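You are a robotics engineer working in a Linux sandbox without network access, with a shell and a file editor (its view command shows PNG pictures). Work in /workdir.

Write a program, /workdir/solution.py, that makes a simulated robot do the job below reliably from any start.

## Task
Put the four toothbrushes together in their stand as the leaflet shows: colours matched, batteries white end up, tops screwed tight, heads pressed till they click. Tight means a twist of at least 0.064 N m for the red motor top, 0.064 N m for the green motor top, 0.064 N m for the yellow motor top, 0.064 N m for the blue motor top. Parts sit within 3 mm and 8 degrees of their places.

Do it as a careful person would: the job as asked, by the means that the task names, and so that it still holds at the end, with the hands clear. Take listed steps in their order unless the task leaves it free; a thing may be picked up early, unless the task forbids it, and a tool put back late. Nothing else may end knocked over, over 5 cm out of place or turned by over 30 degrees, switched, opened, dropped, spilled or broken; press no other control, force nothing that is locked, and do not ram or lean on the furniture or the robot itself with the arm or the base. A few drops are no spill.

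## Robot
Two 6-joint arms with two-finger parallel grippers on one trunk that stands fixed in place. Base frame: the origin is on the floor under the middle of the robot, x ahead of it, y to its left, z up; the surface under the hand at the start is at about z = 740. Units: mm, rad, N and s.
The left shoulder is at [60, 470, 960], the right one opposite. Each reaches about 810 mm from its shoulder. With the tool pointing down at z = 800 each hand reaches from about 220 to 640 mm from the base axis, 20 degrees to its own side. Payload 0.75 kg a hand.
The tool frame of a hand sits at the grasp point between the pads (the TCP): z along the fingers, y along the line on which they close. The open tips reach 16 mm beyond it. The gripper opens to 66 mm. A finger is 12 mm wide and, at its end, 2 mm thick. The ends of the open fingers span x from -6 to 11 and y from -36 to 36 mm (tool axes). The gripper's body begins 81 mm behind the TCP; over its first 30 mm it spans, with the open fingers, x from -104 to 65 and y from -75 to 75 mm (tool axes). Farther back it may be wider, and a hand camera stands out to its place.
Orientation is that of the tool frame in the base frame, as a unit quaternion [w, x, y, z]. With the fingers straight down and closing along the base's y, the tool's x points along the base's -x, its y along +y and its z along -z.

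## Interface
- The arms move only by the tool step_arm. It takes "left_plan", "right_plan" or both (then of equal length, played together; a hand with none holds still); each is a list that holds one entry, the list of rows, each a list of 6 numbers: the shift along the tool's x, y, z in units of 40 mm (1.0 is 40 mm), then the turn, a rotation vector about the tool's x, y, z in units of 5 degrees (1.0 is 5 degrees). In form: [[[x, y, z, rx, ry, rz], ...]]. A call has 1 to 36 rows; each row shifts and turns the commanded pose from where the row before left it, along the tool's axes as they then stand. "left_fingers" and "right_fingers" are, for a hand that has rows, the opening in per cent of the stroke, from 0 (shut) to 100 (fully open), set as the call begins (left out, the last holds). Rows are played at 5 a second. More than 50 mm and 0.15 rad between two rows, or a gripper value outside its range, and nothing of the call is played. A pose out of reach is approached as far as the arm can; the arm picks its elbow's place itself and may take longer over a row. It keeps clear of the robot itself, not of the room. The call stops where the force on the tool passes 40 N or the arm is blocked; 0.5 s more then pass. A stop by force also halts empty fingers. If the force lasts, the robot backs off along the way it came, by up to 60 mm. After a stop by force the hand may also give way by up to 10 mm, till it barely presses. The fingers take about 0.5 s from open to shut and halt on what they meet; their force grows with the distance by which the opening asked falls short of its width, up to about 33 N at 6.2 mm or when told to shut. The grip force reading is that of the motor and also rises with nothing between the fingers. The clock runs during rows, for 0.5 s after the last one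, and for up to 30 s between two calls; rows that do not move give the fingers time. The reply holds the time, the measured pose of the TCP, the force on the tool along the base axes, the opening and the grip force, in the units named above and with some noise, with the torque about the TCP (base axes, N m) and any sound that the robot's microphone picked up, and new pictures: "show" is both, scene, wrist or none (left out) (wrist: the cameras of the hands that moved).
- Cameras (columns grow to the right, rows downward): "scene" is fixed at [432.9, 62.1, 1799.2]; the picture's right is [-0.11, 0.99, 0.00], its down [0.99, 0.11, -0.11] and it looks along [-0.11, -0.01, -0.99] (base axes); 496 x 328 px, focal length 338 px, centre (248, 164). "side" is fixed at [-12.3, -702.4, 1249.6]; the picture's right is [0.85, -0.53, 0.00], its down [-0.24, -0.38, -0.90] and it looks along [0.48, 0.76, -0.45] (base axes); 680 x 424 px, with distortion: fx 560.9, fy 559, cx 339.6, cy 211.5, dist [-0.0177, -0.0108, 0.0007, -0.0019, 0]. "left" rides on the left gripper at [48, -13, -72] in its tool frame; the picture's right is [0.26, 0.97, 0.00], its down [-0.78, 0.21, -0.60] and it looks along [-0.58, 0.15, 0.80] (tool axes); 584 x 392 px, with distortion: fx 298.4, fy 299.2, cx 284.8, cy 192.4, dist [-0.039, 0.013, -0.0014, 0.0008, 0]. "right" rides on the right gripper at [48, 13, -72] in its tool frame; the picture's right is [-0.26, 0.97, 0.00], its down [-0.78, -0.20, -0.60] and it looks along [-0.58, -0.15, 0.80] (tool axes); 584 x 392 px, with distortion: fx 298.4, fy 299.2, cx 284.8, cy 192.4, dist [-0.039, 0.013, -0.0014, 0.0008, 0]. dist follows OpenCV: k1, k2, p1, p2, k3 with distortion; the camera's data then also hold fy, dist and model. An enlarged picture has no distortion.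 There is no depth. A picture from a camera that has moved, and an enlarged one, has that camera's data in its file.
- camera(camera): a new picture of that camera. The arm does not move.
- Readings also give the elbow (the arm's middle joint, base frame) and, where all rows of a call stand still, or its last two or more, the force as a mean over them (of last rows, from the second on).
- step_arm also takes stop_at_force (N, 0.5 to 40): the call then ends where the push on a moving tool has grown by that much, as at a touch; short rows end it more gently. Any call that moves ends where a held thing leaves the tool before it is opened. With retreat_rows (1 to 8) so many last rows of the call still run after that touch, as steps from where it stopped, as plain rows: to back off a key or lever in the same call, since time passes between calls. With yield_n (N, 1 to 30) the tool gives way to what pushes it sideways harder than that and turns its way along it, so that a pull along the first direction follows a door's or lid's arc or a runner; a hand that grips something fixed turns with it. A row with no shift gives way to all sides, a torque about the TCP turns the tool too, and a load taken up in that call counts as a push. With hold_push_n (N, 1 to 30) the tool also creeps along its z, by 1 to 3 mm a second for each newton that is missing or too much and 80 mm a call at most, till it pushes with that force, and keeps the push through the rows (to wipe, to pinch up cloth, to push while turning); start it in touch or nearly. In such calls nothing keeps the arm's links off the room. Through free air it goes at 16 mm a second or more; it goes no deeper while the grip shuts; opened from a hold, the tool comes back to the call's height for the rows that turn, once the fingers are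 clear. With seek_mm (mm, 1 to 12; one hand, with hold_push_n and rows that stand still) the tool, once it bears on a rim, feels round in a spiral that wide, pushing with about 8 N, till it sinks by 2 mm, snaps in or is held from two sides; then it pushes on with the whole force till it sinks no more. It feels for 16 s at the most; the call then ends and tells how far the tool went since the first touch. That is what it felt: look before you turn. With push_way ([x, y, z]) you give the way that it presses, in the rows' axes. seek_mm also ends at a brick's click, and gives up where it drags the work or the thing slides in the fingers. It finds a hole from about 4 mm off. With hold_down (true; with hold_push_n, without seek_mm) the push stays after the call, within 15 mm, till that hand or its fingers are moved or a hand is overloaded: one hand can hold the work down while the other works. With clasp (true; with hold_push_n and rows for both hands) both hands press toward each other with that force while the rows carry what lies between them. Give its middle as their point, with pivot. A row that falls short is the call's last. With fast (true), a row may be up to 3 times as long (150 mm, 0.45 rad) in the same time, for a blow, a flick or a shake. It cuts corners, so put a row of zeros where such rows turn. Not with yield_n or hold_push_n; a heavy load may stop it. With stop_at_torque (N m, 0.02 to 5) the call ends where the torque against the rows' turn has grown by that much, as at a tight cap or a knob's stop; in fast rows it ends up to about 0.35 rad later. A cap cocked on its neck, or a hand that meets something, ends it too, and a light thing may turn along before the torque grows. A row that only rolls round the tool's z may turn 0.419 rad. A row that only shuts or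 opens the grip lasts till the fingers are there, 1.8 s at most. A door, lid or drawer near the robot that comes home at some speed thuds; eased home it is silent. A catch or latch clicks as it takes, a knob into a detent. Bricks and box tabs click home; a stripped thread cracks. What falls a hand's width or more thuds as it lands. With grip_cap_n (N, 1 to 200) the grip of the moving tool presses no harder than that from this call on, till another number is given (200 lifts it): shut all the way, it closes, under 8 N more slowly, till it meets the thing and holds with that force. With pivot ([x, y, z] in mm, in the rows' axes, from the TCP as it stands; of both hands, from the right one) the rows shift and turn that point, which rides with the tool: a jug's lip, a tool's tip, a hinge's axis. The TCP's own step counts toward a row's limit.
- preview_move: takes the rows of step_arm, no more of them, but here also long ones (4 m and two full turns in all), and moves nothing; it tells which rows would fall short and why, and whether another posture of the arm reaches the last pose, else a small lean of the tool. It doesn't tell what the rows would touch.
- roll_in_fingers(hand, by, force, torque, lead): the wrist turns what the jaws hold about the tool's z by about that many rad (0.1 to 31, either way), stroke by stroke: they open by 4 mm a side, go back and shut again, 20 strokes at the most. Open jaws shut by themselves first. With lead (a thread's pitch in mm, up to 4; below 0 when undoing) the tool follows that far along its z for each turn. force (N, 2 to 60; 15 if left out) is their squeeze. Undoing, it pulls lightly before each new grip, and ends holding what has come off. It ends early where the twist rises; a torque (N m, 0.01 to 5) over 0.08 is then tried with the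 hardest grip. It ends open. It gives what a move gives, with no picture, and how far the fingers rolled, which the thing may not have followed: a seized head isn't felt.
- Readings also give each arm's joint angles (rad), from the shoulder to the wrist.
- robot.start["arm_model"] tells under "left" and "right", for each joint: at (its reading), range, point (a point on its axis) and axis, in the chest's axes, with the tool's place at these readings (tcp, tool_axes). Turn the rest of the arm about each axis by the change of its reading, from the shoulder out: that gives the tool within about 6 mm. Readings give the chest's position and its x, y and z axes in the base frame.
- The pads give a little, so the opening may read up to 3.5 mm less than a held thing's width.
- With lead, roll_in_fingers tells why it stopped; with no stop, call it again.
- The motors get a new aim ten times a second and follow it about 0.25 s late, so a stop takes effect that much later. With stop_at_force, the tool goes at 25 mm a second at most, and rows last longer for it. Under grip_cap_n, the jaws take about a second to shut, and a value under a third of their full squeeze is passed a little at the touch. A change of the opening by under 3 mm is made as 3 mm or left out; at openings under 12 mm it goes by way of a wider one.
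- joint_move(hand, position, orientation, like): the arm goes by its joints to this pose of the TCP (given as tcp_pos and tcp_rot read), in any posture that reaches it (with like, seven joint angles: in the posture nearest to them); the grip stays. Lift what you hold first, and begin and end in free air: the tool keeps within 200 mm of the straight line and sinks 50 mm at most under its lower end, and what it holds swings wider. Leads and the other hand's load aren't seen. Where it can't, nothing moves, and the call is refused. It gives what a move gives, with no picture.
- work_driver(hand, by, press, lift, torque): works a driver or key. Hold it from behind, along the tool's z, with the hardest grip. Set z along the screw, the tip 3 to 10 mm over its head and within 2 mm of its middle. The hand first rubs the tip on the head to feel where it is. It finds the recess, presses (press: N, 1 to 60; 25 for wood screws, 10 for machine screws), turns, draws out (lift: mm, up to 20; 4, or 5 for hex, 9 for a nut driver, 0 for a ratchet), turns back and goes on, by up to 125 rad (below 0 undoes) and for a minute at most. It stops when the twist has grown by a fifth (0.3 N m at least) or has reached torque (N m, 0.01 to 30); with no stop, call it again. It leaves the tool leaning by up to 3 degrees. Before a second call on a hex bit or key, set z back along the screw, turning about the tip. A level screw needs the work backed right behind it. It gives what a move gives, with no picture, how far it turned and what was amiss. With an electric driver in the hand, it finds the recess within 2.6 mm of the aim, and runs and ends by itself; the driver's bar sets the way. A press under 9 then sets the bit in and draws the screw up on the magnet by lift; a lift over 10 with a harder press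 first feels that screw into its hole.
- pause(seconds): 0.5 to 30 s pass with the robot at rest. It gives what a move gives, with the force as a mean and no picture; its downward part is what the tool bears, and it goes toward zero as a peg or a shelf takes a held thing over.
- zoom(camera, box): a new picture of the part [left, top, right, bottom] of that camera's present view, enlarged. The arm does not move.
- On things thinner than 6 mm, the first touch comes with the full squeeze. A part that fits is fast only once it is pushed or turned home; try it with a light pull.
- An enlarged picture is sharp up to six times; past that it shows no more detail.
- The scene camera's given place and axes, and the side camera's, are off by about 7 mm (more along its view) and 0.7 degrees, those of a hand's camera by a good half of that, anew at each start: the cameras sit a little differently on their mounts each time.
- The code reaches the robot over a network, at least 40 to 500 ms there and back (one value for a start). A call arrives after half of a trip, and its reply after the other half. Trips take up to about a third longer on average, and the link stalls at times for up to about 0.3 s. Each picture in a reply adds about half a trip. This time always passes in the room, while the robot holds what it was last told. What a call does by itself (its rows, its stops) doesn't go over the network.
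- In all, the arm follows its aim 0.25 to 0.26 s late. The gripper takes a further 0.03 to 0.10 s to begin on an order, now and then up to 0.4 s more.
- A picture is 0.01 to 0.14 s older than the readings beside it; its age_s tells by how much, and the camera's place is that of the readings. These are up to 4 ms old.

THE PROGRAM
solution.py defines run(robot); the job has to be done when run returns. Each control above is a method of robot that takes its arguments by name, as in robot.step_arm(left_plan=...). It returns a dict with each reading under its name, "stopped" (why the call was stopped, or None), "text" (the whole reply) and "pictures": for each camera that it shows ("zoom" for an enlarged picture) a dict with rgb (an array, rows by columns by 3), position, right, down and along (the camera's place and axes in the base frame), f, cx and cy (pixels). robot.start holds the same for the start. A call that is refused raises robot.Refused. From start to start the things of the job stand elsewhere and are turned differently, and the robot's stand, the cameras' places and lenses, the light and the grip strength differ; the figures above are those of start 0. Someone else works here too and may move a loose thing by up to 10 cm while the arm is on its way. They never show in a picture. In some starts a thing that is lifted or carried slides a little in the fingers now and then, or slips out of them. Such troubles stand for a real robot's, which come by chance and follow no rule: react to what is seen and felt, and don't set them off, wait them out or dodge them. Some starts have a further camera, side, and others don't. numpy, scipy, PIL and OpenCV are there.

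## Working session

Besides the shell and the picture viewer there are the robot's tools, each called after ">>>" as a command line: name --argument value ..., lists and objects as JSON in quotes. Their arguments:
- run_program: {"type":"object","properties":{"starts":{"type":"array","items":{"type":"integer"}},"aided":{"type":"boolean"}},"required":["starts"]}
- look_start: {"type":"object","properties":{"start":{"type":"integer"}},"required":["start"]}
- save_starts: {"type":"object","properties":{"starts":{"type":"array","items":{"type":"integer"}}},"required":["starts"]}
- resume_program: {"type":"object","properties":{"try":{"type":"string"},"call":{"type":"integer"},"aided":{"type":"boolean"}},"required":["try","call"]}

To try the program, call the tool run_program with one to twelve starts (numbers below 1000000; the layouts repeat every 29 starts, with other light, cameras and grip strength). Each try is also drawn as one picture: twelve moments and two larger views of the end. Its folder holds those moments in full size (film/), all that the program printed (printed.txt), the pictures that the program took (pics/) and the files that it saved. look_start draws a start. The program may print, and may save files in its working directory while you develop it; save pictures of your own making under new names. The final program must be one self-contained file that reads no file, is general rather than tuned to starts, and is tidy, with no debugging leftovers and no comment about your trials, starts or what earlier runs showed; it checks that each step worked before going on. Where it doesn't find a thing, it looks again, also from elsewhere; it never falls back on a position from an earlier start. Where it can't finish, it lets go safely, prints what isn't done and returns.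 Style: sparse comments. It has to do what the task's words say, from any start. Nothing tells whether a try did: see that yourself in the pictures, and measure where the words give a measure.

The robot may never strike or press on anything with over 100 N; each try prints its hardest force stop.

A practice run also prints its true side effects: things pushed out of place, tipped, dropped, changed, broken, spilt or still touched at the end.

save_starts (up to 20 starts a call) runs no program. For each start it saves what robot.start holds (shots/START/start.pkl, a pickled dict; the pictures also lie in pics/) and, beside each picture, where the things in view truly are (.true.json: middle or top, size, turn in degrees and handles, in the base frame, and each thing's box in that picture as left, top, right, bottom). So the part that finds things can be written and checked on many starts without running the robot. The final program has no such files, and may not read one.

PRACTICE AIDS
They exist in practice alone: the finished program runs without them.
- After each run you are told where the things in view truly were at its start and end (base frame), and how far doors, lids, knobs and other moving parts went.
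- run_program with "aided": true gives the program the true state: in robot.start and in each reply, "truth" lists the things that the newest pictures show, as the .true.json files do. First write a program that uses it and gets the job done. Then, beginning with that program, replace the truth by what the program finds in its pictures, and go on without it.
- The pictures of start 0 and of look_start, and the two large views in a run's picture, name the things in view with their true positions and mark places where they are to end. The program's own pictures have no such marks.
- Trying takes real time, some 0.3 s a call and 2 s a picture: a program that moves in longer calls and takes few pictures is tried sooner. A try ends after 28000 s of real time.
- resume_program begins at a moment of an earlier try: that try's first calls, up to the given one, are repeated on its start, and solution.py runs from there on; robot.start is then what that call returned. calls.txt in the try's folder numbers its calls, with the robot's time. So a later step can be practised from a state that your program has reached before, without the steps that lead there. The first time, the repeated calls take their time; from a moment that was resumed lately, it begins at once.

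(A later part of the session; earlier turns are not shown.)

```bash
cd /workdir && cat src/00*.py src/10_geometry.py src/20_vision.py
```

```text
"""Assemble four toothbrushes in their stand with two soft arms and their cameras.

The stand serves as the calibration target for arms and cameras. Parts are found by colour and
measured by fitting their outlines. Lengths are in mm; poses are 4x4 matrices in the base frame.
"""
import cv2
import numpy as np
from scipy.spatial.transform import Rotation

cv2.setNumThreads(1)
EX, EY, UP = np.eye(3)
DEG = np.pi / 180


class Trouble(Exception):
    """A step did not work out."""


# ---------------------------------------------------------------- geometry

def rot(a, i, j):
    R = np.zeros(np.shape(a) + (3, 3))
    R[..., 3 - i - j, 3 - i - j] = 1
    R[..., i, i] = R[..., j, j] = np.cos(a)
    R[..., j, i] = np.sin(a)
    R[..., i, j] = -R[..., j, i]
    return R


def rot_x(a):
    return rot(a, 1, 2)


def rot_y(a):
    return rot(a, 2, 0)


def rot_z(a):
    return rot(a, 0, 1)


def exp_rot(v):
    return cv2.Rodrigues(np.array(v, float))[0]


def log_rot(R):
    return Rotation.from_matrix(R).as_rotvec()


def norm(v):
    return np.linalg.norm(v, axis=-1)


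def unit(v):
    v = np.asarray(v, float)
    return v / (norm(v)[..., None] + 1e-12)


def dot(a, b):
    return (a * b).sum(-1)


def pose(R=np.eye(3), p=(0, 0, 0)):
    T = np.zeros(np.broadcast_shapes(R.shape[:-2], np.shape(p)[:-1]) + (4, 4))
    T[..., :3, :3], T[..., :3, 3], T[..., 3, 3] = R, p, 1
    return T


inv = np.linalg.inv


def apply(T, X):
    """Points in the axes of one pose, or of each of many."""
    X = np.asarray(X)
    return X @ np.swapaxes(T[..., :3, :3], -1, -2) + (T[..., None, :3, 3] if X.ndim > 1 else T[..., :3, 3])


def shifted(T, d):
    return pose(T[..., :3, :3], T[..., :3, 3] + d)


def twisted(T, d, about):
    """T shifted by d[:3] and turned by d[3:] about a point, in base axes."""
    R = exp_rot(d[3:])
    return pose(R @ T[:3, :3], about + d[:3] + R @ (T[:3, 3] - about))


def twist(A, B, about):
    """The motion about a point that takes A to B; the inverse of twisted."""
    return np.r_[apply(B @ inv(A), about) - about, log_rot(B[:3, :3] @ A[:3, :3].T)]


def turn_onto(a, b):
    """The smallest rotation that takes direction a to direction b."""
    axis = np.cross(a, b)
    if norm(axis) < 1e-9:
        axis = np.cross(a, [0.6, 0.64, 0.48])
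    return exp_rot(unit(axis) * np.arccos(np.clip(a @ b, -1, 1)))


def angle(a, b):
    return np.arccos(np.clip(unit(a) @ unit(b), -1, 1))


def certainty(sigmas, axes=np.eye(3)):
    """Information matrix of a pose with these spreads (mm, degrees) along and about the axes."""
    B = np.kron(np.eye(2), axes)
    return B @ np.diag(np.multiply(sigmas, [1, 1, 1, DEG, DEG, DEG]) ** -2.0) @ B.T


def ramp(x, lo, hi):
    return np.clip((x - lo) / (hi - lo), 0, 1)


# ---------------------------------------------------------------- pictures

# hue, half width of the hue band, least saturation
HUES = {'red': (2, 14, 0.53), 'green': (132, 28, 0.36), 'blue': (222, 17, 0.42),
        'yellow': (47, 10, 0.6), 'purple': (270, 26, 0.3), 'cyan': (196, 22, 0.2)}
TINTS = {'red': (1, -0.8, -0.2), 'green': (-0.8, 1, -0.2), 'blue': (-0.7, -0.3, 1),
         'yellow': (0, 1, -1), 'purple': (0, -1, 1), 'cyan': (-1.5, 0.5, 1),
         'light': (0, 0.2, 0.8), 'dark': (-0.4, -0.4, -0.2)}


def shade(rgb, name):
    """A measure that is higher on things of this colour than on their usual backgrounds."""
    if name == 'vivid':
        return 1 - rgb.min(-1) / (rgb.max(-1) + 0.03)
    return np.log(np.maximum(rgb, 0) + 0.04) @ np.float32(TINTS[name])


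class View:
    """An undistorted picture, the pose of its camera and maps of the colours in it."""

    def __init__(self, picture, gains):
        rgb = picture['rgb']
        self.f = picture['f']
        self.centre = np.array([picture['cx'], picture['cy']]) - 0.5
        self.size = np.array(rgb.shape[1::-1])
        if 'dist' in picture:
            ideal = np.array([[self.f, 0, self.centre[0]], [0, self.f, self.centre[1]], [0, 0, 1]])
            real = ideal.copy()
            real[1, 1] = picture['fy']
            grid = cv2.initUndistortRectifyMap(real, np.array(picture['dist'], float), None, ideal,
                                               rgb.shape[1::-1], cv2.CV_32FC1)
            rgb = cv2.remap(rgb, *grid, cv2.INTER_CUBIC, borderMode=cv2.BORDER_REPLICATE)
        self.rgb = cv2.GaussianBlur(rgb.astype(np.float32), (0, 0), 0.7) * np.float32(gains / 255)
        self.T = self.given = camera_pose(picture)
        self.gains = gains
        self.hidden = np.zeros(rgb.shape[:2], np.uint8)
        self.maps = {}

    @property
    def eye(self):
        return self.T[:3, 3]

    def balance(self, grey):
        self.gains = self.gains * grey.mean() / grey
        self.rgb, self.maps = self.rgb * np.float32(grey.mean() / grey), {}

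    def map(self, name):
        if name not in self.maps:
            hue, sat, val = cv2.split(cv2.cvtColor(self.rgb, cv2.COLOR_RGB2HSV))
            if name == 'white':
                m = ramp(sat, 0.24, 0.14) * ramp(val, 0.18, 0.28)
            else:
                middle, width, least = HUES[name]
                off = np.abs((hue - middle + 180) % 360 - 180)
                m = (ramp(off, width + 2.5, width - 2.5) * ramp(sat, least - 0.07, least + 0.07)
                     * ramp(val, 0.11, 0.16))
            self.maps[name] = m.astype(np.float32)
        return self.maps[name]

    def depth(self, X):
        return (X - self.eye) @ self.T[:3, 2]

    def project(self, X):
        v = (X - self.eye) @ self.T[:3, :3]
        return np.clip(v[..., :2] / np.maximum(v[..., 2:], 1) * self.f + self.centre, -9999, 9999)

    def cast(self, uv, z):
        """The points at height z that these pixels show."""
        ray = np.insert((np.asarray(uv) - self.centre) / self.f, 2, 1, -1) @ self.T[:3, :3].T
        return self.eye + ray * (z - self.eye[2]) / np.minimum(ray[..., 2:], -1e-3)

    def shows(self, uv, margin=3):
        x, y = np.moveaxis(np.clip(uv + 0.5, 0, self.size - 1).astype(int), -1, 0)
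        return ((uv > margin) & (uv < self.size - 1 - margin)).all(-1) & (self.hidden[y, x] == 0)

    def at(self, image, uv):
        x, y = np.moveaxis(np.clip(uv + 0.5, 0, self.size - 1).astype(int), -1, 0)
        return image[y, x]

    def paint(self, mask, X, grow=0):
        """Fill the convex outline of the points X in a mask."""
        X = X[self.depth(X) > 4]
        if len(X) > 2:
            hull = cv2.convexHull(np.round(self.project(X) * 8).astype(np.int32))
            cv2.fillConvexPoly(mask, hull, 1, shift=3)
            if grow:
                cv2.polylines(mask, [hull], True, 1, int(2 * grow + 1), shift=3)


def camera_pose(picture):
    U, _, V = np.linalg.svd(np.array([picture['right'], picture['down'], picture['along']]).T)
    return pose(U @ V, picture['position'])


def sample(image, uv):
    return cv2.remap(image, uv.astype(np.float32), None, cv2.INTER_LINEAR,
                     borderMode=cv2.BORDER_REPLICATE)


class Edges:
    """Points on a model's edges: place, direction of the edge, the way out, the map inside."""

    def __init__(self, pieces):
        pieces = [(X, t, out, np.full(len(X), name, 'U8')) for X, t, out, name in pieces]
        self.X, self.along, self.out, self.name = (
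            np.concatenate([np.broadcast_to(p[k], p[0].shape) if k < 3 else p[k] for p in pieces])
            for k in range(4))

    def keep(self, chosen):
        self.X, self.along = self.X[chosen], self.along[chosen]
        self.out, self.name = self.out[chosen], self.name[chosen]
        return self

    def normals(self, eye):
        m = unit(np.cross(self.along, self.X - eye))
        return m * np.where(dot(m, self.out) < 0, -1, 1)[:, None]

    def search(self, view, reach, about):
        """Seek each edge within reach pixels. Gives the offsets of those that were found, their
        change with a twist of the model, and the number that should have been seen."""
        self.keep(view.shows(view.project(self.X), 4) & (view.depth(self.X) > 20))
        if not len(self.X):
            return np.zeros(0), np.zeros((0, 6)), 0
        uv, m = view.project(self.X), self.normals(view.eye)
        n = m @ view.T[:3, :2]
        scale = view.f / view.depth(self.X) / norm(n)
        n = unit(n)
        deep = int(np.clip(1.5 * scale.mean(), 3, 10))
        t = np.arange(-int(reach) - deep, int(reach) + 4.0)
        lines = uv[:, None] + t[:, None] * n[:, None]
        beside = n[:, None, ::-1] * [1.5, -1.5]
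        C = sum(sample(view.rgb, lines + k * beside) for k in (-1, 0, 1)) / 3
        F = np.zeros(lines.shape[:2], np.float32)
        for name in set(self.name):
            F[self.name == name] = shade(C[self.name == name], name)
        inside = np.mean([F[:, deep - k:-3 - k] for k in range(2, deep + 1)], 0)
        step = np.sqrt(norm(C[:, deep + 1:-2] - C[:, deep - 1:-4]))
        step *= ramp(inside - F[:, deep + 2:-1] / 2 - F[:, deep + 3:] / 2, 0.04, 0.25)
        t = t[deep:-3]
        offset = t[np.argmax(step * np.exp(-0.3 * (t / reach) ** 2), 1)]
        for _ in range(2):
            across = offset[:, None] + np.arange(-2.5, 2.6, 0.5)
            C = sample(view.rgb, uv[:, None] + across[..., None] * n[:, None])
            inner, outer = C[:, :1], C[:, -1:]
            share = dot(C - outer, inner - outer) / (dot(inner - outer, inner - outer) + 1e-9)
            offset = offset + np.clip(np.clip(share, 0, 1).sum(1) / 2 - 2.75, -1, 1)
        found = (step.max(1) > 0.15) & view.shows(uv + offset[:, None] * n, 4)
        J = np.c_[m, np.cross(self.X - about, m)] * scale[:, None]
        return offset[found], J[found], len(uv)


def circle(centre, radius, axes=np.eye(3), count=24):
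    a = (np.arange(count) + 0.5) * 2 * np.pi / count
    out = np.outer(np.cos(a), axes[:, 0]) + np.outer(np.sin(a), axes[:, 1])
    return centre + radius * out, np.cross(axes[:, 2], out), out


def rectangle(T, x0, x1, y0, y1, z, spacing):
    sides = []
    corners = np.array([[x0, y0, z], [x1, y0, z], [x1, y1, z], [x0, y1, z]], float)
    for a, b in zip(corners, np.roll(corners, -1, 0)):
        t = np.linspace(0, 1, int(norm(b - a) / spacing) + 3)[1:-1, None]
        along = unit(b - a)
        sides.append((apply(T, a + t * (b - a)), T[:3, :3] @ along, T[:3, :3] @ np.cross(along, UP)))
    return sides


def robust(offset, spread):
    return (1 + (offset / spread) ** 2) ** -2.0cat: 'src/00*.py': No such file or directory
```

```bash
cd /workdir && cat src/30_parts.py src/35_stand.py src/38_hand.py
```

```text
# ---------------------------------------------------------------- parts

class Solid:
    """A body of revolution about z: rows of height, radius and the colour up to the next row."""

    def __init__(self, rows, T=np.eye(4), bore=None):
        self.s, self.r = np.array([row[:2] for row in rows], float).T
        self.colours = [row[2] for row in rows[:-1]]
        self.T, self.bore = T, bore

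    def distance(self, T, X):
        """Roughly the signed distance from the surface, where T is the pose of the whole part."""
        L = apply(inv(T @ self.T), X)
        s, r = L[..., 2], np.hypot(L[..., 0], L[..., 1])
        d = np.inf
        for s0, s1, r0, r1 in zip(self.s, self.s[1:], self.r, self.r[1:]):
            if s1 > s0:
                a, b = r - np.interp(s, (s0, s1), (r0, r1)), np.maximum(s0 - s, s - s1)
                d = np.minimum(d, np.hypot(np.maximum(a, 0), np.maximum(b, 0))
                               + np.minimum(np.maximum(a, b), 0))
        return d

    def slices(self, T):
        T = T @ self.T
        rims = [circle(apply(T, [0, 0, s]), r, T[:3, :3], 16)[0] for s, r in zip(self.s, self.r)]
        return [(np.vstack(rims[k:k + 2]), c) for k, c in enumerate(self.colours)]

    def outline(self, T, eye, colour, spacing):
        """The edges that are seen from the eye: outer outline, borders of colours, bore."""
        T = T @ self.T
        p, a = T[:3, 3], T[:3, 2]
        h = (eye - p) @ a
        e1 = unit(eye - p - h * a + 1e-6)
        e2, rho = np.cross(a, e1), (eye - p) @ e1
        axes = np.c_[e1, e2, a]
        names = [colour if c == 'own' else c for c in self.colours]
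        normals = unit(np.c_[np.diff(self.s), -np.diff(self.r)])
        normals = np.vstack([[0, -1], normals, [0, 1]])
        names = [names[0]] + names + [names[-1]]
        outer, inner = [], []
        for k, (s, r) in enumerate(zip(self.s, self.r)):
            X, along, out = circle(p + s * a, r, axes, int(2 * np.pi * r / spacing) + 6)
            (r0, s0), (r1, s1) = normals[k:k + 2]
            below = r0 * (rho * out @ e1 - r) + s0 * (h - s) > 0
            above = r1 * (rho * out @ e1 - r) + s1 * (h - s) > 0
            way = out * (r0 + r1) + a * (s0 + s1)
            for shown, name in ((below & ~above, names[k]), (above & ~below, names[k + 1])):
                outer.append((X[shown], along[shown], way[shown], name))
            for name, other, sign in ((names[k], names[k + 1], 1), (names[k + 1], names[k], -1)):
                if name in HUES and other == 'light':
                    front = dot(out, unit(eye - X)) > 0.15
                    inner.append((X[front], along[front], sign * a, name))
            if k + 1 < len(self.s) and r1 > 0.5:
                t = np.linspace(0, 1, int((self.s[k + 1] - s) / spacing) + 3)[1:-1, None]
                ss, rr = s + t * (self.s[k + 1] - s), r + t * (self.r[k + 1] - r)
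                c = (r - s1 * (h - s) / r1) / rho
                for sign in (1, -1) if abs(c) < 1 else ():
                    out = c * e1 + sign * np.sqrt(1 - c * c) * e2
                    outer.append((p + ss * a + rr * out, r1 * a - s1 * out, r1 * out + s1 * a,
                                  names[k + 1]))
        for s, r, sign in self.bore or ():
            if sign * (h - s) > 0.3 * rho:
                inner.append((*circle(p + s * a, r, axes, 16), 'dark'))
        return outer, inner


DISC = pose(rot_y(-np.pi / 2), (0, 0, 62))
SHAPES = {
    'handle': [Solid([(0, 12.87, 'own'), (70, 12.87, 'own'), (70, 10, 'own'), (80, 9.8)],
                     bore=[(80, 8.15, 1)])],
    'battery': [Solid([(0, 7, 'own'), (40.6, 7.08, 'light'), (40.7, 7.27, 'light'), (49, 7.27)])],
    'top': [Solid([(0, 12.95, 'own'), (4, 13.15, 'light'), (10, 13.3, 'light'), (16.8, 13.2, 'own'),
                   (18, 12.95, 'own'), (40, 12.95, 'own'), (56.2, 9.4, 'own'), (56.2, 2, ''), (80, 2)])],
    'ring': [Solid([(0, 8.4, 'own'), (8.8, 8.4)], bore=[(0, 2.6, -1), (8.8, 2.6, 1)])],
    'head': [Solid([(0, 7, 'light'), (19.5, 7.05, 'light'), (44, 3.7, 'light'), (57, 3.6)]),
             Solid([(-3.4, 6.65, 'light'), (3, 6.6, 'cyan'), (3.1, 6.05, 'cyan'), (10, 6.05)], DISC)]}
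LENGTH = {'handle': 80, 'battery': 50, 'top': 80, 'ring': 8.8, 'head': 69}


class Part:
    """A loose part. Its z runs from its foot upward as assembled; bristles point along -x."""

    def __init__(self, kind, colour, T):
        self.kind, self.colour, self.T = kind, colour, T
        self.solids, self.length = SHAPES[kind], LENGTH[kind]
        self.covered = -np.inf

    def __str__(self):
        return self.kind if self.kind in ('battery', 'head') else f'{self.colour} {self.kind}'

    @property
    def axis(self):
        return self.T[:3, 2]

    @property
    def middle(self):
        return self.point(self.length / 2)

    def point(self, s):
        return self.T[:3, 3] + s * self.T[:3, 2]

    def distance(self, X):
        return np.min([solid.distance(self.T, X) for solid in self.solids], 0)

    def paint(self, view, mask, grow=0, only=None):
        for solid in self.solids:
            for X, colour in solid.slices(self.T):
                if only is None or colour in only:
                    view.paint(mask, X, grow)
        return mask

    def edges(self, view):
        spacing = max(1.2, 3 * view.depth(self.middle) / view.f)
        outlines = [s.outline(self.T, view.eye, self.colour, spacing) for s in self.solids]
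        outer = [piece for o in outlines for piece in o[0]]
        edges = Edges(outer + [piece for o in outlines for piece in o[1]])
        beside = edges.X + 0.4 * edges.normals(view.eye)
        ray = unit(beside - view.eye)
        run = np.linspace(-1, 1, 41) * np.abs(np.linspace(-1, 1, 41)) * self.length
        hit = self.distance(beside[:, None] + run[:, None] * ray[:, None]) < 0
        is_outer = np.arange(len(beside)) < sum(len(piece[0]) for piece in outer)
        covered = np.where(is_outer, hit.any(1), hit[:, run < -3].any(1))
        return edges.keep(~covered & (edges.name != '') & (edges.X[:, 2] > self.covered))


def fit_part(part, views, prior, reaches=(4, 2.5, 1.5, 0.8, 0.5), others=()):
    """Move a part onto its outlines in the views; prior is the information about its present pose.
    Gives the share of its edges that were seen in their place."""
    start, masks = part.T, []
    for view in views:
        mask = np.zeros_like(view.hidden)
        for other in others:
            nearer = view.depth(other.middle) < view.depth(part.middle)
            if other is not part and (nearer or other.colour == part.colour):
                other.paint(view, mask, 2)
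        masks.append(mask)
    share = 0
    for reach in reaches:
        about = part.middle
        H, g = prior.copy(), prior @ twist(part.T, start, about)
        agree = expected = 0
        for view, mask in zip(views, masks):
            if view.depth(about) < 25:
                continue
            pixels = np.clip(reach * view.f / view.depth(about), 2, 40)
            edges = part.edges(view)
            edges.keep(view.at(mask, view.project(edges.X)) == 0)
            offset, J, count = edges.search(view, pixels, about)
            weight = robust(offset, pixels / 2) * 2
            Hv, gv = J.T @ (J * weight[:, None]), J.T @ (weight * offset)
            if len(views) > 1:
                slack = Hv[:, :3] @ np.linalg.inv(Hv[:3, :3] + np.eye(3) / 0.3 ** 2)
                Hv, gv = Hv - slack @ Hv[:3], gv - slack @ gv[:3]
            H, g = H + Hv, g + gv
            agree += (np.abs(offset) < max(1.2, 0.5 * view.f / view.depth(about))).sum()
            expected += count
        part.T = twisted(part.T, np.linalg.solve(H, g), about)
        share = agree / (expected + 6)
    return share


# ---------------------------------------------------------------- stand and mat

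TABLE, MAT, DECK, FLOOR = 740.0, 750.0, 786.0, 758.0
PLACES = 62.0 * np.array([-1.5, -0.5, 0.5, 1.5])
COLOURS = ('blue', 'yellow', 'green', 'red')
LABELS = unit([[-0.6, -0.2, 0.8], [0.55, 0.25, -0.8], [-0.6, 0.8, -0.2], [0.8, -0.4, -0.4]])


class Stand:
    """The stand on its mat. Its x points from the labels to the holes."""

    def __init__(self, T):
        self.T, self.colours = T, list(COLOURS)

    def hole(self, colour, z=DECK):
        return apply(self.T, [8, PLACES[self.colours.index(colour)], z])

    def ground(self, X):
        L = apply(inv(self.T), X)
        return np.where((np.abs(L[..., 0]) < 120) & (np.abs(L[..., 1]) < 325), MAT, TABLE)

    def patches(self):
        """Points in the stand's own axes by the colour that they have."""
        out = {c: np.array([[-26 + dx, y + dy, DECK] for dx in (-4, 4) for dy in (-14, 0, 14)])
               for c, y in zip(self.colours, PLACES)}
        out['white'] = np.array([[x, y, DECK] for x in (-26, 0, 32) for y in (-120, -62, 0, 62, 120)])
        return out

    def edges(self, view):
        pieces = [(*side, 'light') for side in rectangle(self.T, -40, 40, -125, 125, DECK, 4)]
        for colour, y in zip(self.colours, PLACES):
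            label = rectangle(self.T, -34, -18, y - 20, y + 20, DECK + 0.5, 4)
            pieces += [(*side, 'vivid') for side in label]
            pieces.append((*circle(self.hole(colour), 13.65), 'dark'))
        for X, along, out in rectangle(self.T, -119.8, 119.8, -324.6, 324.6, MAT, 10):
            if (view.eye - X[0]) @ out < -20:
                pieces.append((X, along, out, 'dark'))
        return Edges(pieces)

    def grey(self, view):
        uv = view.project(apply(self.T, self.patches()['white']))
        return np.median(view.at(view.rgb, uv[view.shows(uv)]), 0)


def find_stand(view):
    """The stand as a fixed camera sees it, or None. Corrects that camera's colours and pose."""
    stand, best = Stand(np.eye(4)), 0.4
    tone = np.log(view.rgb + 0.03)
    spots = np.mgrid[250:650:4, -300:300:4, 0:1].reshape(3, -1).T
    uv = view.project(spots + DECK * UP)
    spots = spots[view.shows(uv) & (shade(view.at(view.rgb, uv), 'vivid') < 0.35)]
    for yaw in np.arange(-45, 46, 3) * DEG if len(spots) else ():
        *labels, deck = (view.at(tone, view.project(spots[:, None] + X @ rot_z(yaw).T))
                         for X in stand.patches().values())
        tints = (np.mean(labels, 2) - deck.mean(1)) @ LABELS.T
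        score = np.minimum(tints.max(0), 0.3).sum(1) - deck.std(1).sum(1) - np.std(labels, 2).mean((0, 2))
        if score.max() > best:
            best, found = score.max(), (yaw, spots[score.argmax()], tints[:, score.argmax()].argmax(1))
    if best == 0.4 or len(set(found[2])) < 4:
        return None
    stand.T, stand.colours = pose(rot_z(found[0]), found[1]), [COLOURS[k] for k in found[2]]
    view.balance(stand.grey(view))
    given = view.T
    if not locate(view, stand, certainty([10, 10, 10, 1, 1, 3]), 3):
        return None
    seen_at = apply(given @ inv(view.T), apply(stand.T, [[0, -100, DECK], [0, 100, DECK]]))
    dx, dy, _ = seen_at[1] - seen_at[0]
    T = pose(rot_z(np.arctan2(-dx, dy)), seen_at.mean(0) * [1, 1, 0])
    view.T, stand.T = T @ inv(stand.T) @ view.T, T
    return stand


def aim_roughly(view, stand):
    """Turn the camera by up to some degrees, so that the stand's colours fall into place."""
    span = 0.19 * view.f
    shifts = np.mgrid[-span:span:57j, -span:span:57j].reshape(2, -1, 1).T[0][:, None]
    tone = np.log(view.rgb + 0.03)
    maps = {name: ramp(tone @ np.float32(tint), 0.15, 0.4) for name, tint in zip(COLOURS, LABELS)}
    maps['white'] = view.map('white')
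    maps = {name: cv2.GaussianBlur(m, (0, 0), span / 28) for name, m in maps.items()}
    given, best = view.T, (-1,)
    for roll in np.arange(-8, 9, 2) * DEG:
        view.T = given @ pose(rot_z(roll))
        score = sum(view.at(maps[name], view.project(apply(stand.T, X)) + shifts).sum(1)
                    for name, X in stand.patches().items())
        if score.max() > best[0]:
            best = (score.max(), view.T, shifts[score.argmax(), 0])
    view.T = best[1]
    X = apply(stand.T, np.vstack(list(stand.patches().values())))
    X = X[view.shows(view.project(X) + best[2])]
    if len(X) > 3:
        rays = unit(np.insert((view.project(X) + best[2] - view.centre) / view.f, 2, 1, -1))
        view.T = pose(Rotation.align_vectors(unit(X - view.eye), rays)[0].as_matrix(), view.eye)


def locate(view, stand, prior, reach):
    """Move the camera so that stand and mat fit its picture, from reach pixels off at most. Gives
    what the edges alone tell of a further twist (information, gradient), or None."""
    start = view.T
    for pixels in np.geomspace(max(reach, 2), 1.5, 3 + int(np.log2(max(reach, 2)))):
        offset, J, count = stand.edges(view).search(view, max(pixels, 2), view.eye)
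        pull, step = prior @ twist(view.T, start, view.eye), np.zeros(6)
        for _ in range(3):
            weight = robust(offset + J @ step, pixels / 2.5) * 2
            H, g = J.T @ (J * weight[:, None]), -J.T @ (weight * offset)
            step = np.linalg.solve(H + prior, g + pull)
        view.T = twisted(view.T, step, view.eye)
    if (np.abs(offset + J @ step) < 0.6).sum() < max(60, 0.45 * count):
        view.T = start
        return None
    return H, g - H @ step


# ---------------------------------------------------------------- the hand's shape

FINGER = np.array([(16.5, 6.2, 2.2), (-32, 22, 21), (-48, 28, 24), (-74, 23, 24)])


def finger_corners(opening, side):
    return np.array([[1 + x, side * (opening / 2 + y), z]
                     for z, half, thick in FINGER for x in (-half, half) for y in (-0.3, thick)])


def finger_balls():
    balls, z = [], 15.3
    while z > -70:
        half, thick = (np.interp(-z, -FINGER[:, 0], FINGER[:, k]) for k in (1, 2))
        r = 0.55 * thick
        balls += [(1 + x, 0.57 * thick, z, r) for x in np.linspace(-1, 1, 3) * (half - 0.85 * r)]
        z -= 1.2 * r + 1.5
    return np.array(balls)


FINGER_BALLS = finger_balls()
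BODY_BALLS = np.array([(x, y, -85, 17) for x in (-13, 13) for y in np.linspace(-61, 61, 9)]
                      + [(x, y, z, 19) for x, z in ((-93, -109), (-71, -120)) for y in (-9, 9)]
                      + [(-40, 0, -120, 16)] + [(0, 0, z, 31) for z in range(-110, -201, -18)])


def hand_balls(opening, sign):
    """The hand as balls in the tool's axes: rows of x, y, z and radius."""
    finger = FINGER_BALLS + [0, opening / 2, 0, 0]
    camera = [(52, 14 * sign, -82, 13), (34, 12 * sign, -88, 8)]
    return np.vstack([finger, finger * [1, -1, 1, 1], camera, BODY_BALLS])
```

```bash
cd /workdir && cat src/40_arm.py src/45_eyes.py
```

```text
# ---------------------------------------------------------------- arms

UPPER_ARM, FOREARM, HAND = np.array([59.55, 0, 300]), 300.0, 199.744
TOOL = rot_y(np.pi / 2)
DOWN = rot_y(np.pi)
STROKE = 66.0
JOINTS = [0, 1, 3, 4, 5, 6]
# calibration: shift of the base, joint offsets, sag of the joints per N m, camera mount
SPREAD = np.r_[[12, 12, 6], np.array([2, 1, 1, 4, 2, 3]) * DEG,
               np.array([1e-3, 0.04, 0.08, 0.5, 0.5, 0.5]) * DEG, [4, 4, 6], [0.45 * DEG] * 3]
SOFTNESS = 1e-3 / np.array([200, 270, 450, 150, 300, 20])
SLACK = certainty([0.3, 0.3, 0.3, 0.07, 0.07, 0.07])


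class Link:
    """The robot and its latest readings."""

    def __init__(self, robot):
        self.robot, self.readings = robot, robot.start

    def call(self, control, **arguments):
        try:
            reply = getattr(self.robot, control)(**arguments)
        except self.robot.Refused as refusal:
            raise Trouble(f'{control} was refused: {refusal}') from None
        if 'left_tcp_pos' in reply:
            self.readings = reply
        return reply


class Arm:
    """An arm with its calibration. q are true joint angles, read and command those of the motors."""

    def __init__(self, link, side):
        self.link, self.side, self.sign = link, side, 1 if side == 'right' else -1
        start = link.readings
        model = start['arm_model'][side]
        self.shoulder = np.add(start['chest position'], model['point'][1]).round()
        self.low, self.high = np.array(model['range'])[JOINTS].T
        self.mount = inv(self.read_pose()) @ camera_pose(start['pictures'][side])
        self.fix, self.spread = np.zeros(len(SPREAD)), np.diag(SPREAD ** 2)
        self.sightings = []
        self.opening, self.push, self.load = STROKE, 0, np.zeros(6)
        self.refresh()
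        self.command = self.read

    def reading(self, name):
        return self.link.readings[f'{self.side}_{name}']

    def read_pose(self):
        return pose(Rotation.from_quat(np.roll(self.reading('tcp_rot'), -1)).as_matrix(),
                    self.reading('tcp_pos'))

    def chain(self, q):
        """The tool's pose, a point on each joint's axis, and the axes."""
        s = self.sign
        R1 = rot_z(s * q[0])
        elbow = self.shoulder + R1 @ rot_y(q[1]) @ UPPER_ARM
        R3 = R1 @ rot_y(q[1] + q[2] - np.pi / 2)
        wrist = elbow + FOREARM * R3[:, 0]
        R5 = R3 @ rot_x(s * q[3]) @ rot_y(q[4])
        T = pose(R5 @ rot_x(s * q[5]) @ TOOL, wrist + HAND * R5[:, 0])
        return (T, np.array([self.shoulder, self.shoulder, elbow, wrist, wrist, wrist]),
                np.array([s * UP, R1[:, 1], R1[:, 1], s * R3[:, 0], R5[:, 1], s * R5[:, 0]]))

    def jacobian(self, q, about):
        _, points, axes = self.chain(q)
        return np.vstack([np.cross(axes, about - self.fix[:3] - points).T, axes.T])

    def weight(self, q):
        """Roughly the torque of gravity at each joint."""
        T, points, axes = self.chain(q)
        moment = np.zeros((6, 3))
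        for mass, centre, joints in ((0.8, 0.3 * points[1] + 0.7 * points[2], 2),
                                     (0.8, points[2:4].mean(0), 3),
                                     (0.9, apply(T, [-8, 0, -105]), 6)):
            moment[:joints] += mass * (centre - points[:joints])
        return 0.00981 * (moment[:, 0] * axes[:, 1] - moment[:, 1] * axes[:, 0])

    def error(self, q):
        return self.fix[3:9] + self.fix[9:15] * self.weight(q)

    def tool(self, q):
        return shifted(self.chain(q)[0], self.fix[:3])

    @property
    def camera(self):
        """The camera's pose in the tool's axes."""
        return self.mount @ pose(exp_rot(self.fix[18:]), self.fix[15:18])

    def solve_all(self, T):
        """Joint angles for poses of the tool, and the room that they leave to every limit."""
        x, y, z = np.moveaxis(T[..., :3, 3] - self.fix[:3] - HAND * T[..., :3, 2] - self.shoulder, -1, 0)
        a, r = norm(UPPER_ARM), np.hypot(x, y)
        d = np.hypot(r, z)
        lean = np.arctan2(r, z) - np.arccos(np.clip((a * a + d * d - FOREARM ** 2) / (2 * a * d), -1, 1))
        heading, pitch = np.arctan2(y, x), np.arctan2(a * np.cos(lean) - z, r - a * np.sin(lean))
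        M = np.swapaxes(rot_z(heading) @ rot_y(pitch), -1, -2) @ T[..., :3, :3] @ TOOL.T
        q2, s = lean - np.arctan2(UPPER_ARM[0], UPPER_ARM[2]), self.sign
        q = np.stack([s * heading, q2, pitch + np.pi / 2 - q2, s * np.arctan2(M[..., 1, 0], -M[..., 2, 0]),
                      np.arccos(np.clip(M[..., 0, 0], -1, 1)), s * np.arctan2(M[..., 0, 1], M[..., 0, 2])], -1)
        motors = q - self.fix[3:9]
        room = np.minimum(motors - self.low, self.high - motors).min(-1)
        return q, np.min([room, (a + FOREARM - 1 - d) / 100, (r - 110) / 200, (q[..., 4] - 0.2) / 2], 0)

    def solve(self, T, margin=0.05):
        q, room = self.solve_all(T)
        return q if room > margin else None

    def refresh(self):
        """Take in the readings; the tool's pose adds digits to the joint angles."""
        q, T = np.array(self.reading('joint angles'))[JOINTS], self.read_pose()
        model = self.chain(q)[0]
        scale = np.array([10] * 3 + [1600] * 3)
        J = self.jacobian(q, model[:3, 3] + self.fix[:3]) * scale[:, None]
        self.read = q + np.linalg.solve(J.T @ J + np.eye(6) * 1e7,
                                        J.T @ (twist(model, T, model[:3, 3]) * scale))
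        self.q = self.read + self.error(self.read)
        self.T = self.tool(self.q)

    def camera_at(self, read):
        """The camera's true pose at these motor angles and its change with the calibration."""
        q = read + self.error(read)
        T = self.tool(q) @ self.camera
        J = self.jacobian(q, T[:3, 3])
        return T, np.hstack([np.eye(6, 3), J, J * self.weight(read), np.kron(np.eye(2), T[:3, :3])])

    def learn(self, read, T, H, g):
        """Add a sighting of the stand and fit the calibration to all of them."""
        slack = H @ np.linalg.inv(H + SLACK)
        self.sightings.append((read, T, H - slack @ H, g - slack @ g))
        for _ in range(4 if len(self.sightings) < 10 else 1):
            A, b = np.diag(SPREAD ** -2.0), -self.fix / SPREAD ** 2
            for read, T, H, g in self.sightings:
                model, J = self.camera_at(read)
                off = twist(T, model, T[:3, 3])
                trust = 1 if len(self.sightings) < 10 else 1 / (1 + off @ H @ off / 60)
                A, b = A + trust * J.T @ H @ J, b + trust * J.T @ (g - H @ off)
            self.spread = np.linalg.inv(A)
            self.fix = self.fix + self.spread @ b
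        self.refresh()

    def play_band(self, q):
        """How far friction leaves the motors from their command when they turn up, and down."""
        load = self.weight(q)[1]
        return (np.array([-2, -1.3 * load, -5.5, -2, 0.5, -3]) * 1e-3,
                np.array([2, 3.9 * load, 2.5, 2, 4, 3]) * 1e-3)

    def follow(self, path, opening=None, rest=0, push=0, **options):
        """Go through true joint angles, one to a row. The commands take up the friction and lie
        so far beyond the path that the tool would bear down with push newtons."""
        at, lag, last = self.read, self.read - self.command + self.load, np.zeros(6)
        commands = [self.command]
        for k, q in enumerate(path):
            want = q - self.error(q)
            moves = np.abs(want - at) > 8e-4
            rising, falling = self.play_band(q)
            lag = np.where(moves, np.where(want > at, rising, falling), lag)
            last = np.where(moves, np.sign(want - at), last)
            at = np.where(moves, want, at)
            force = self.push + np.clip(push - self.push, -4 * (k + 1), 4 * (k + 1))
            self.load = -force * SOFTNESS * self.jacobian(q, self.tool(q)[:3, 3])[2]
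            commands.append(at - lag + self.load)
        self.push = force if len(path) else self.push
        reply = self.play(commands + commands[-1:] * rest, opening, **options)
        if not (self.push or reply['stopped'] or options.keys() & {'stop_at_force', 'hold_push_n'}):
            rising, falling = self.play_band(self.q)
            now = np.clip(self.read - self.command, rising, falling)
            self.command = self.read - np.where(last == 0, now, lag)
        return reply

    def play(self, commands, opening=None, show=None, **options):
        """Send a chain of motor commands, of which the first is the present one."""
        rows, passed, A = [], [commands[0]], self.chain(commands[0])[0]
        for a, b in zip(commands, commands[1:]):
            D = inv(A) @ self.chain(b)[0]
            count = int(max(norm(D[:3, 3]) / 44, norm(log_rot(D[:3, :3])) / 0.135)) + 1
            for k in range(1, count + 1):
                passed.append(a + (b - a) * k / count)
                B = self.chain(passed[-1])[0]
                D, A = inv(A) @ B, B
                rows.append(np.r_[D[:3, 3] / 40, log_rot(D[:3, :3]) / (5 * DEG)].tolist())
        if opening is not None:
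            self.opening = float(np.clip(opening, 0, STROKE))
            options[f'{self.side}_fingers'] = 100 * self.opening / STROKE
        rows = rows or [[0.0] * 6]
        while rows:
            batch, rows = rows[:36], rows[36:]
            if show and not rows:
                options['show'] = show
            reply = self.link.call('step_arm', **{f'{self.side}_plan': [batch]}, **options)
            if reply['stopped']:
                break
        self.refresh()
        self.command = commands[-1]
        if 'hold_push_n' in options or 'yield_n' in options:
            self.command = self.read
        elif reply['stopped']:
            fine = [a + (b - a) * t for a, b in zip(passed, passed[1:]) for t in np.linspace(0, 1, 21)]
            J = self.jacobian(self.read, self.T[:3, 3]) * np.repeat([1, 100], 3)[:, None]
            self.command = min(fine + passed, key=lambda q: norm(J @ (q - self.read)))
        return reply

    def straight(self, T, step=20, start=None):
        """Joint angles along the straight way to a pose, or None."""
        A = self.T if start is None else start
        d = twist(A, T, A[:3, 3])
        count = int(max(norm(d[:3]) / step, norm(d[3:]) / 0.1)) + 1
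        path = [self.solve(twisted(A, d * k / count, A[:3, 3]), 0) for k in range(count + 1)]
        if any(q is None for q in path) or np.abs(np.diff(path, axis=0)).max() > 0.6:
            return None
        return path[1:]

    def swing(self, q, start=None):
        """Joint angles along an even turn of all joints, easing out at the end."""
        q0 = self.q if start is None else start
        poses = [self.chain(q0 + (q - q0) * t)[0] for t in np.linspace(0, 1, 7)]
        steps = np.array([twist(a, b, a[:3, 3]) for a, b in zip(poses, poses[1:])])
        count = int(6 * max(norm(steps[:, :3]).max() / 40, norm(steps[:, 3:]).max() / 0.13)) + 1
        return [q0 + (q - q0) * t for t in np.r_[1:count, count - 0.3, count] / count]

    def line(self, T, step=20, **options):
        path = self.straight(T, step)
        if path is None:
            raise Trouble('the straight way is out of reach')
        return self.follow(path, **options)

    def settle(self, T, point=(0, 0, 0), across=0.5, along=1.5, way=UP, tries=6):
        """Correct until a point that rides with the tool lies where the pose T has it."""
        for attempt in range(tries + 1):
            at = apply(self.T, point)
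            off = twist(self.T, T, at)
            ahead = off[:3] @ way
            miss = norm(off[:3] - ahead * way)
            if (miss < across and abs(ahead) < along and norm(off[3:]) < DEG) or attempt == tries:
                return miss
            W = certainty([across / 2, across / 2, along / 2, 0.4, 0.4, 0.6], turn_onto(UP, way))
            J = self.jacobian(self.q, at)
            effort = np.array([1 / 4, 1 / 2, 1 / 4, 1 / 4, 1 / 4, 1 / 8]) * 1e3
            step = np.linalg.solve(J.T @ W @ J + np.diag(effort ** 2) / 4, J.T @ W @ off)
            self.follow([self.q + step], rest=1)


# ---------------------------------------------------------------- looking

class Eyes:
    """Takes pictures and finds out from where they were taken."""

    def __init__(self, link):
        self.link, self.stand = link, None
        self.gains = {name: np.ones(3) for name in link.readings['pictures']}
        self.fixed = {}

    def hand_view(self, arm, picture, parts=()):
        """A hand camera's picture at its true pose; the stand in it improves the calibration."""
        view = View(picture, self.gains[arm.side])
        view.T = arm.camera
        for side in (-1, 1):
            view.paint(view.hidden, finger_corners(arm.reading('gripper_width'), side))
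        grow = np.ones((int(view.f / (60 if len(arm.sightings) > 5 else 10)) | 1,) * 2, np.uint8)
        dark = cv2.dilate((view.rgb.max(2) < 0.2).astype(np.uint8), np.ones((5, 5), np.uint8))
        view.hidden = cv2.dilate(view.hidden, grow) & dark | cv2.erode(view.hidden, grow)
        view.T, J = arm.camera_at(arm.read)
        doubt = J @ arm.spread @ J.T + np.linalg.inv(SLACK)
        blur = np.sqrt(np.trace(doubt[3:, 3:]))
        fingers = view.hidden.copy()
        for part in parts:
            part.paint(view, view.hidden, 2)
        if blur > 0.6 * DEG:
            aim_roughly(view, self.stand)
            doubt = np.linalg.inv(certainty([15, 15, 15, 4, 4, 4]))
        found = locate(view, self.stand, np.linalg.inv(doubt * 4), view.f * min(0.033, 8 * blur))
        if found:
            if not arm.sightings:
                view.balance(self.stand.grey(view))
                self.gains[arm.side] = view.gains
            arm.learn(arm.read, view.T, *found)
        else:
            view.T = arm.camera_at(arm.read)[0]
        view.hidden, view.located = fingers, bool(found)
        return view

    def window(self, view, X, least=6):
        """The box in a view that shows the points X, enlarged six times at the most."""
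        uv = view.project(X)
        half = view.size / 2 * np.clip((np.ptp(uv, axis=0) / view.size).max(), 1 / least, 1)
        middle = np.clip((uv.min(0) + uv.max(0)) / 2, half, view.size - half)
        return [int(round(x)) for x in np.r_[middle - half, middle + half]]

    def enlarge(self, name, view, X, least=6):
        picture = self.link.call('zoom', camera=name, box=self.window(view, X, least))['pictures']['zoom']
        close = View(picture, self.gains[name])
        close.T = view.T @ inv(view.given) @ close.given
        rays = np.insert((np.indices(close.size).T - close.centre) / close.f, 2, 1, -1)
        close.hidden = view.at(view.hidden, view.project(apply(close.T, 100 * rays)))
        return close
```

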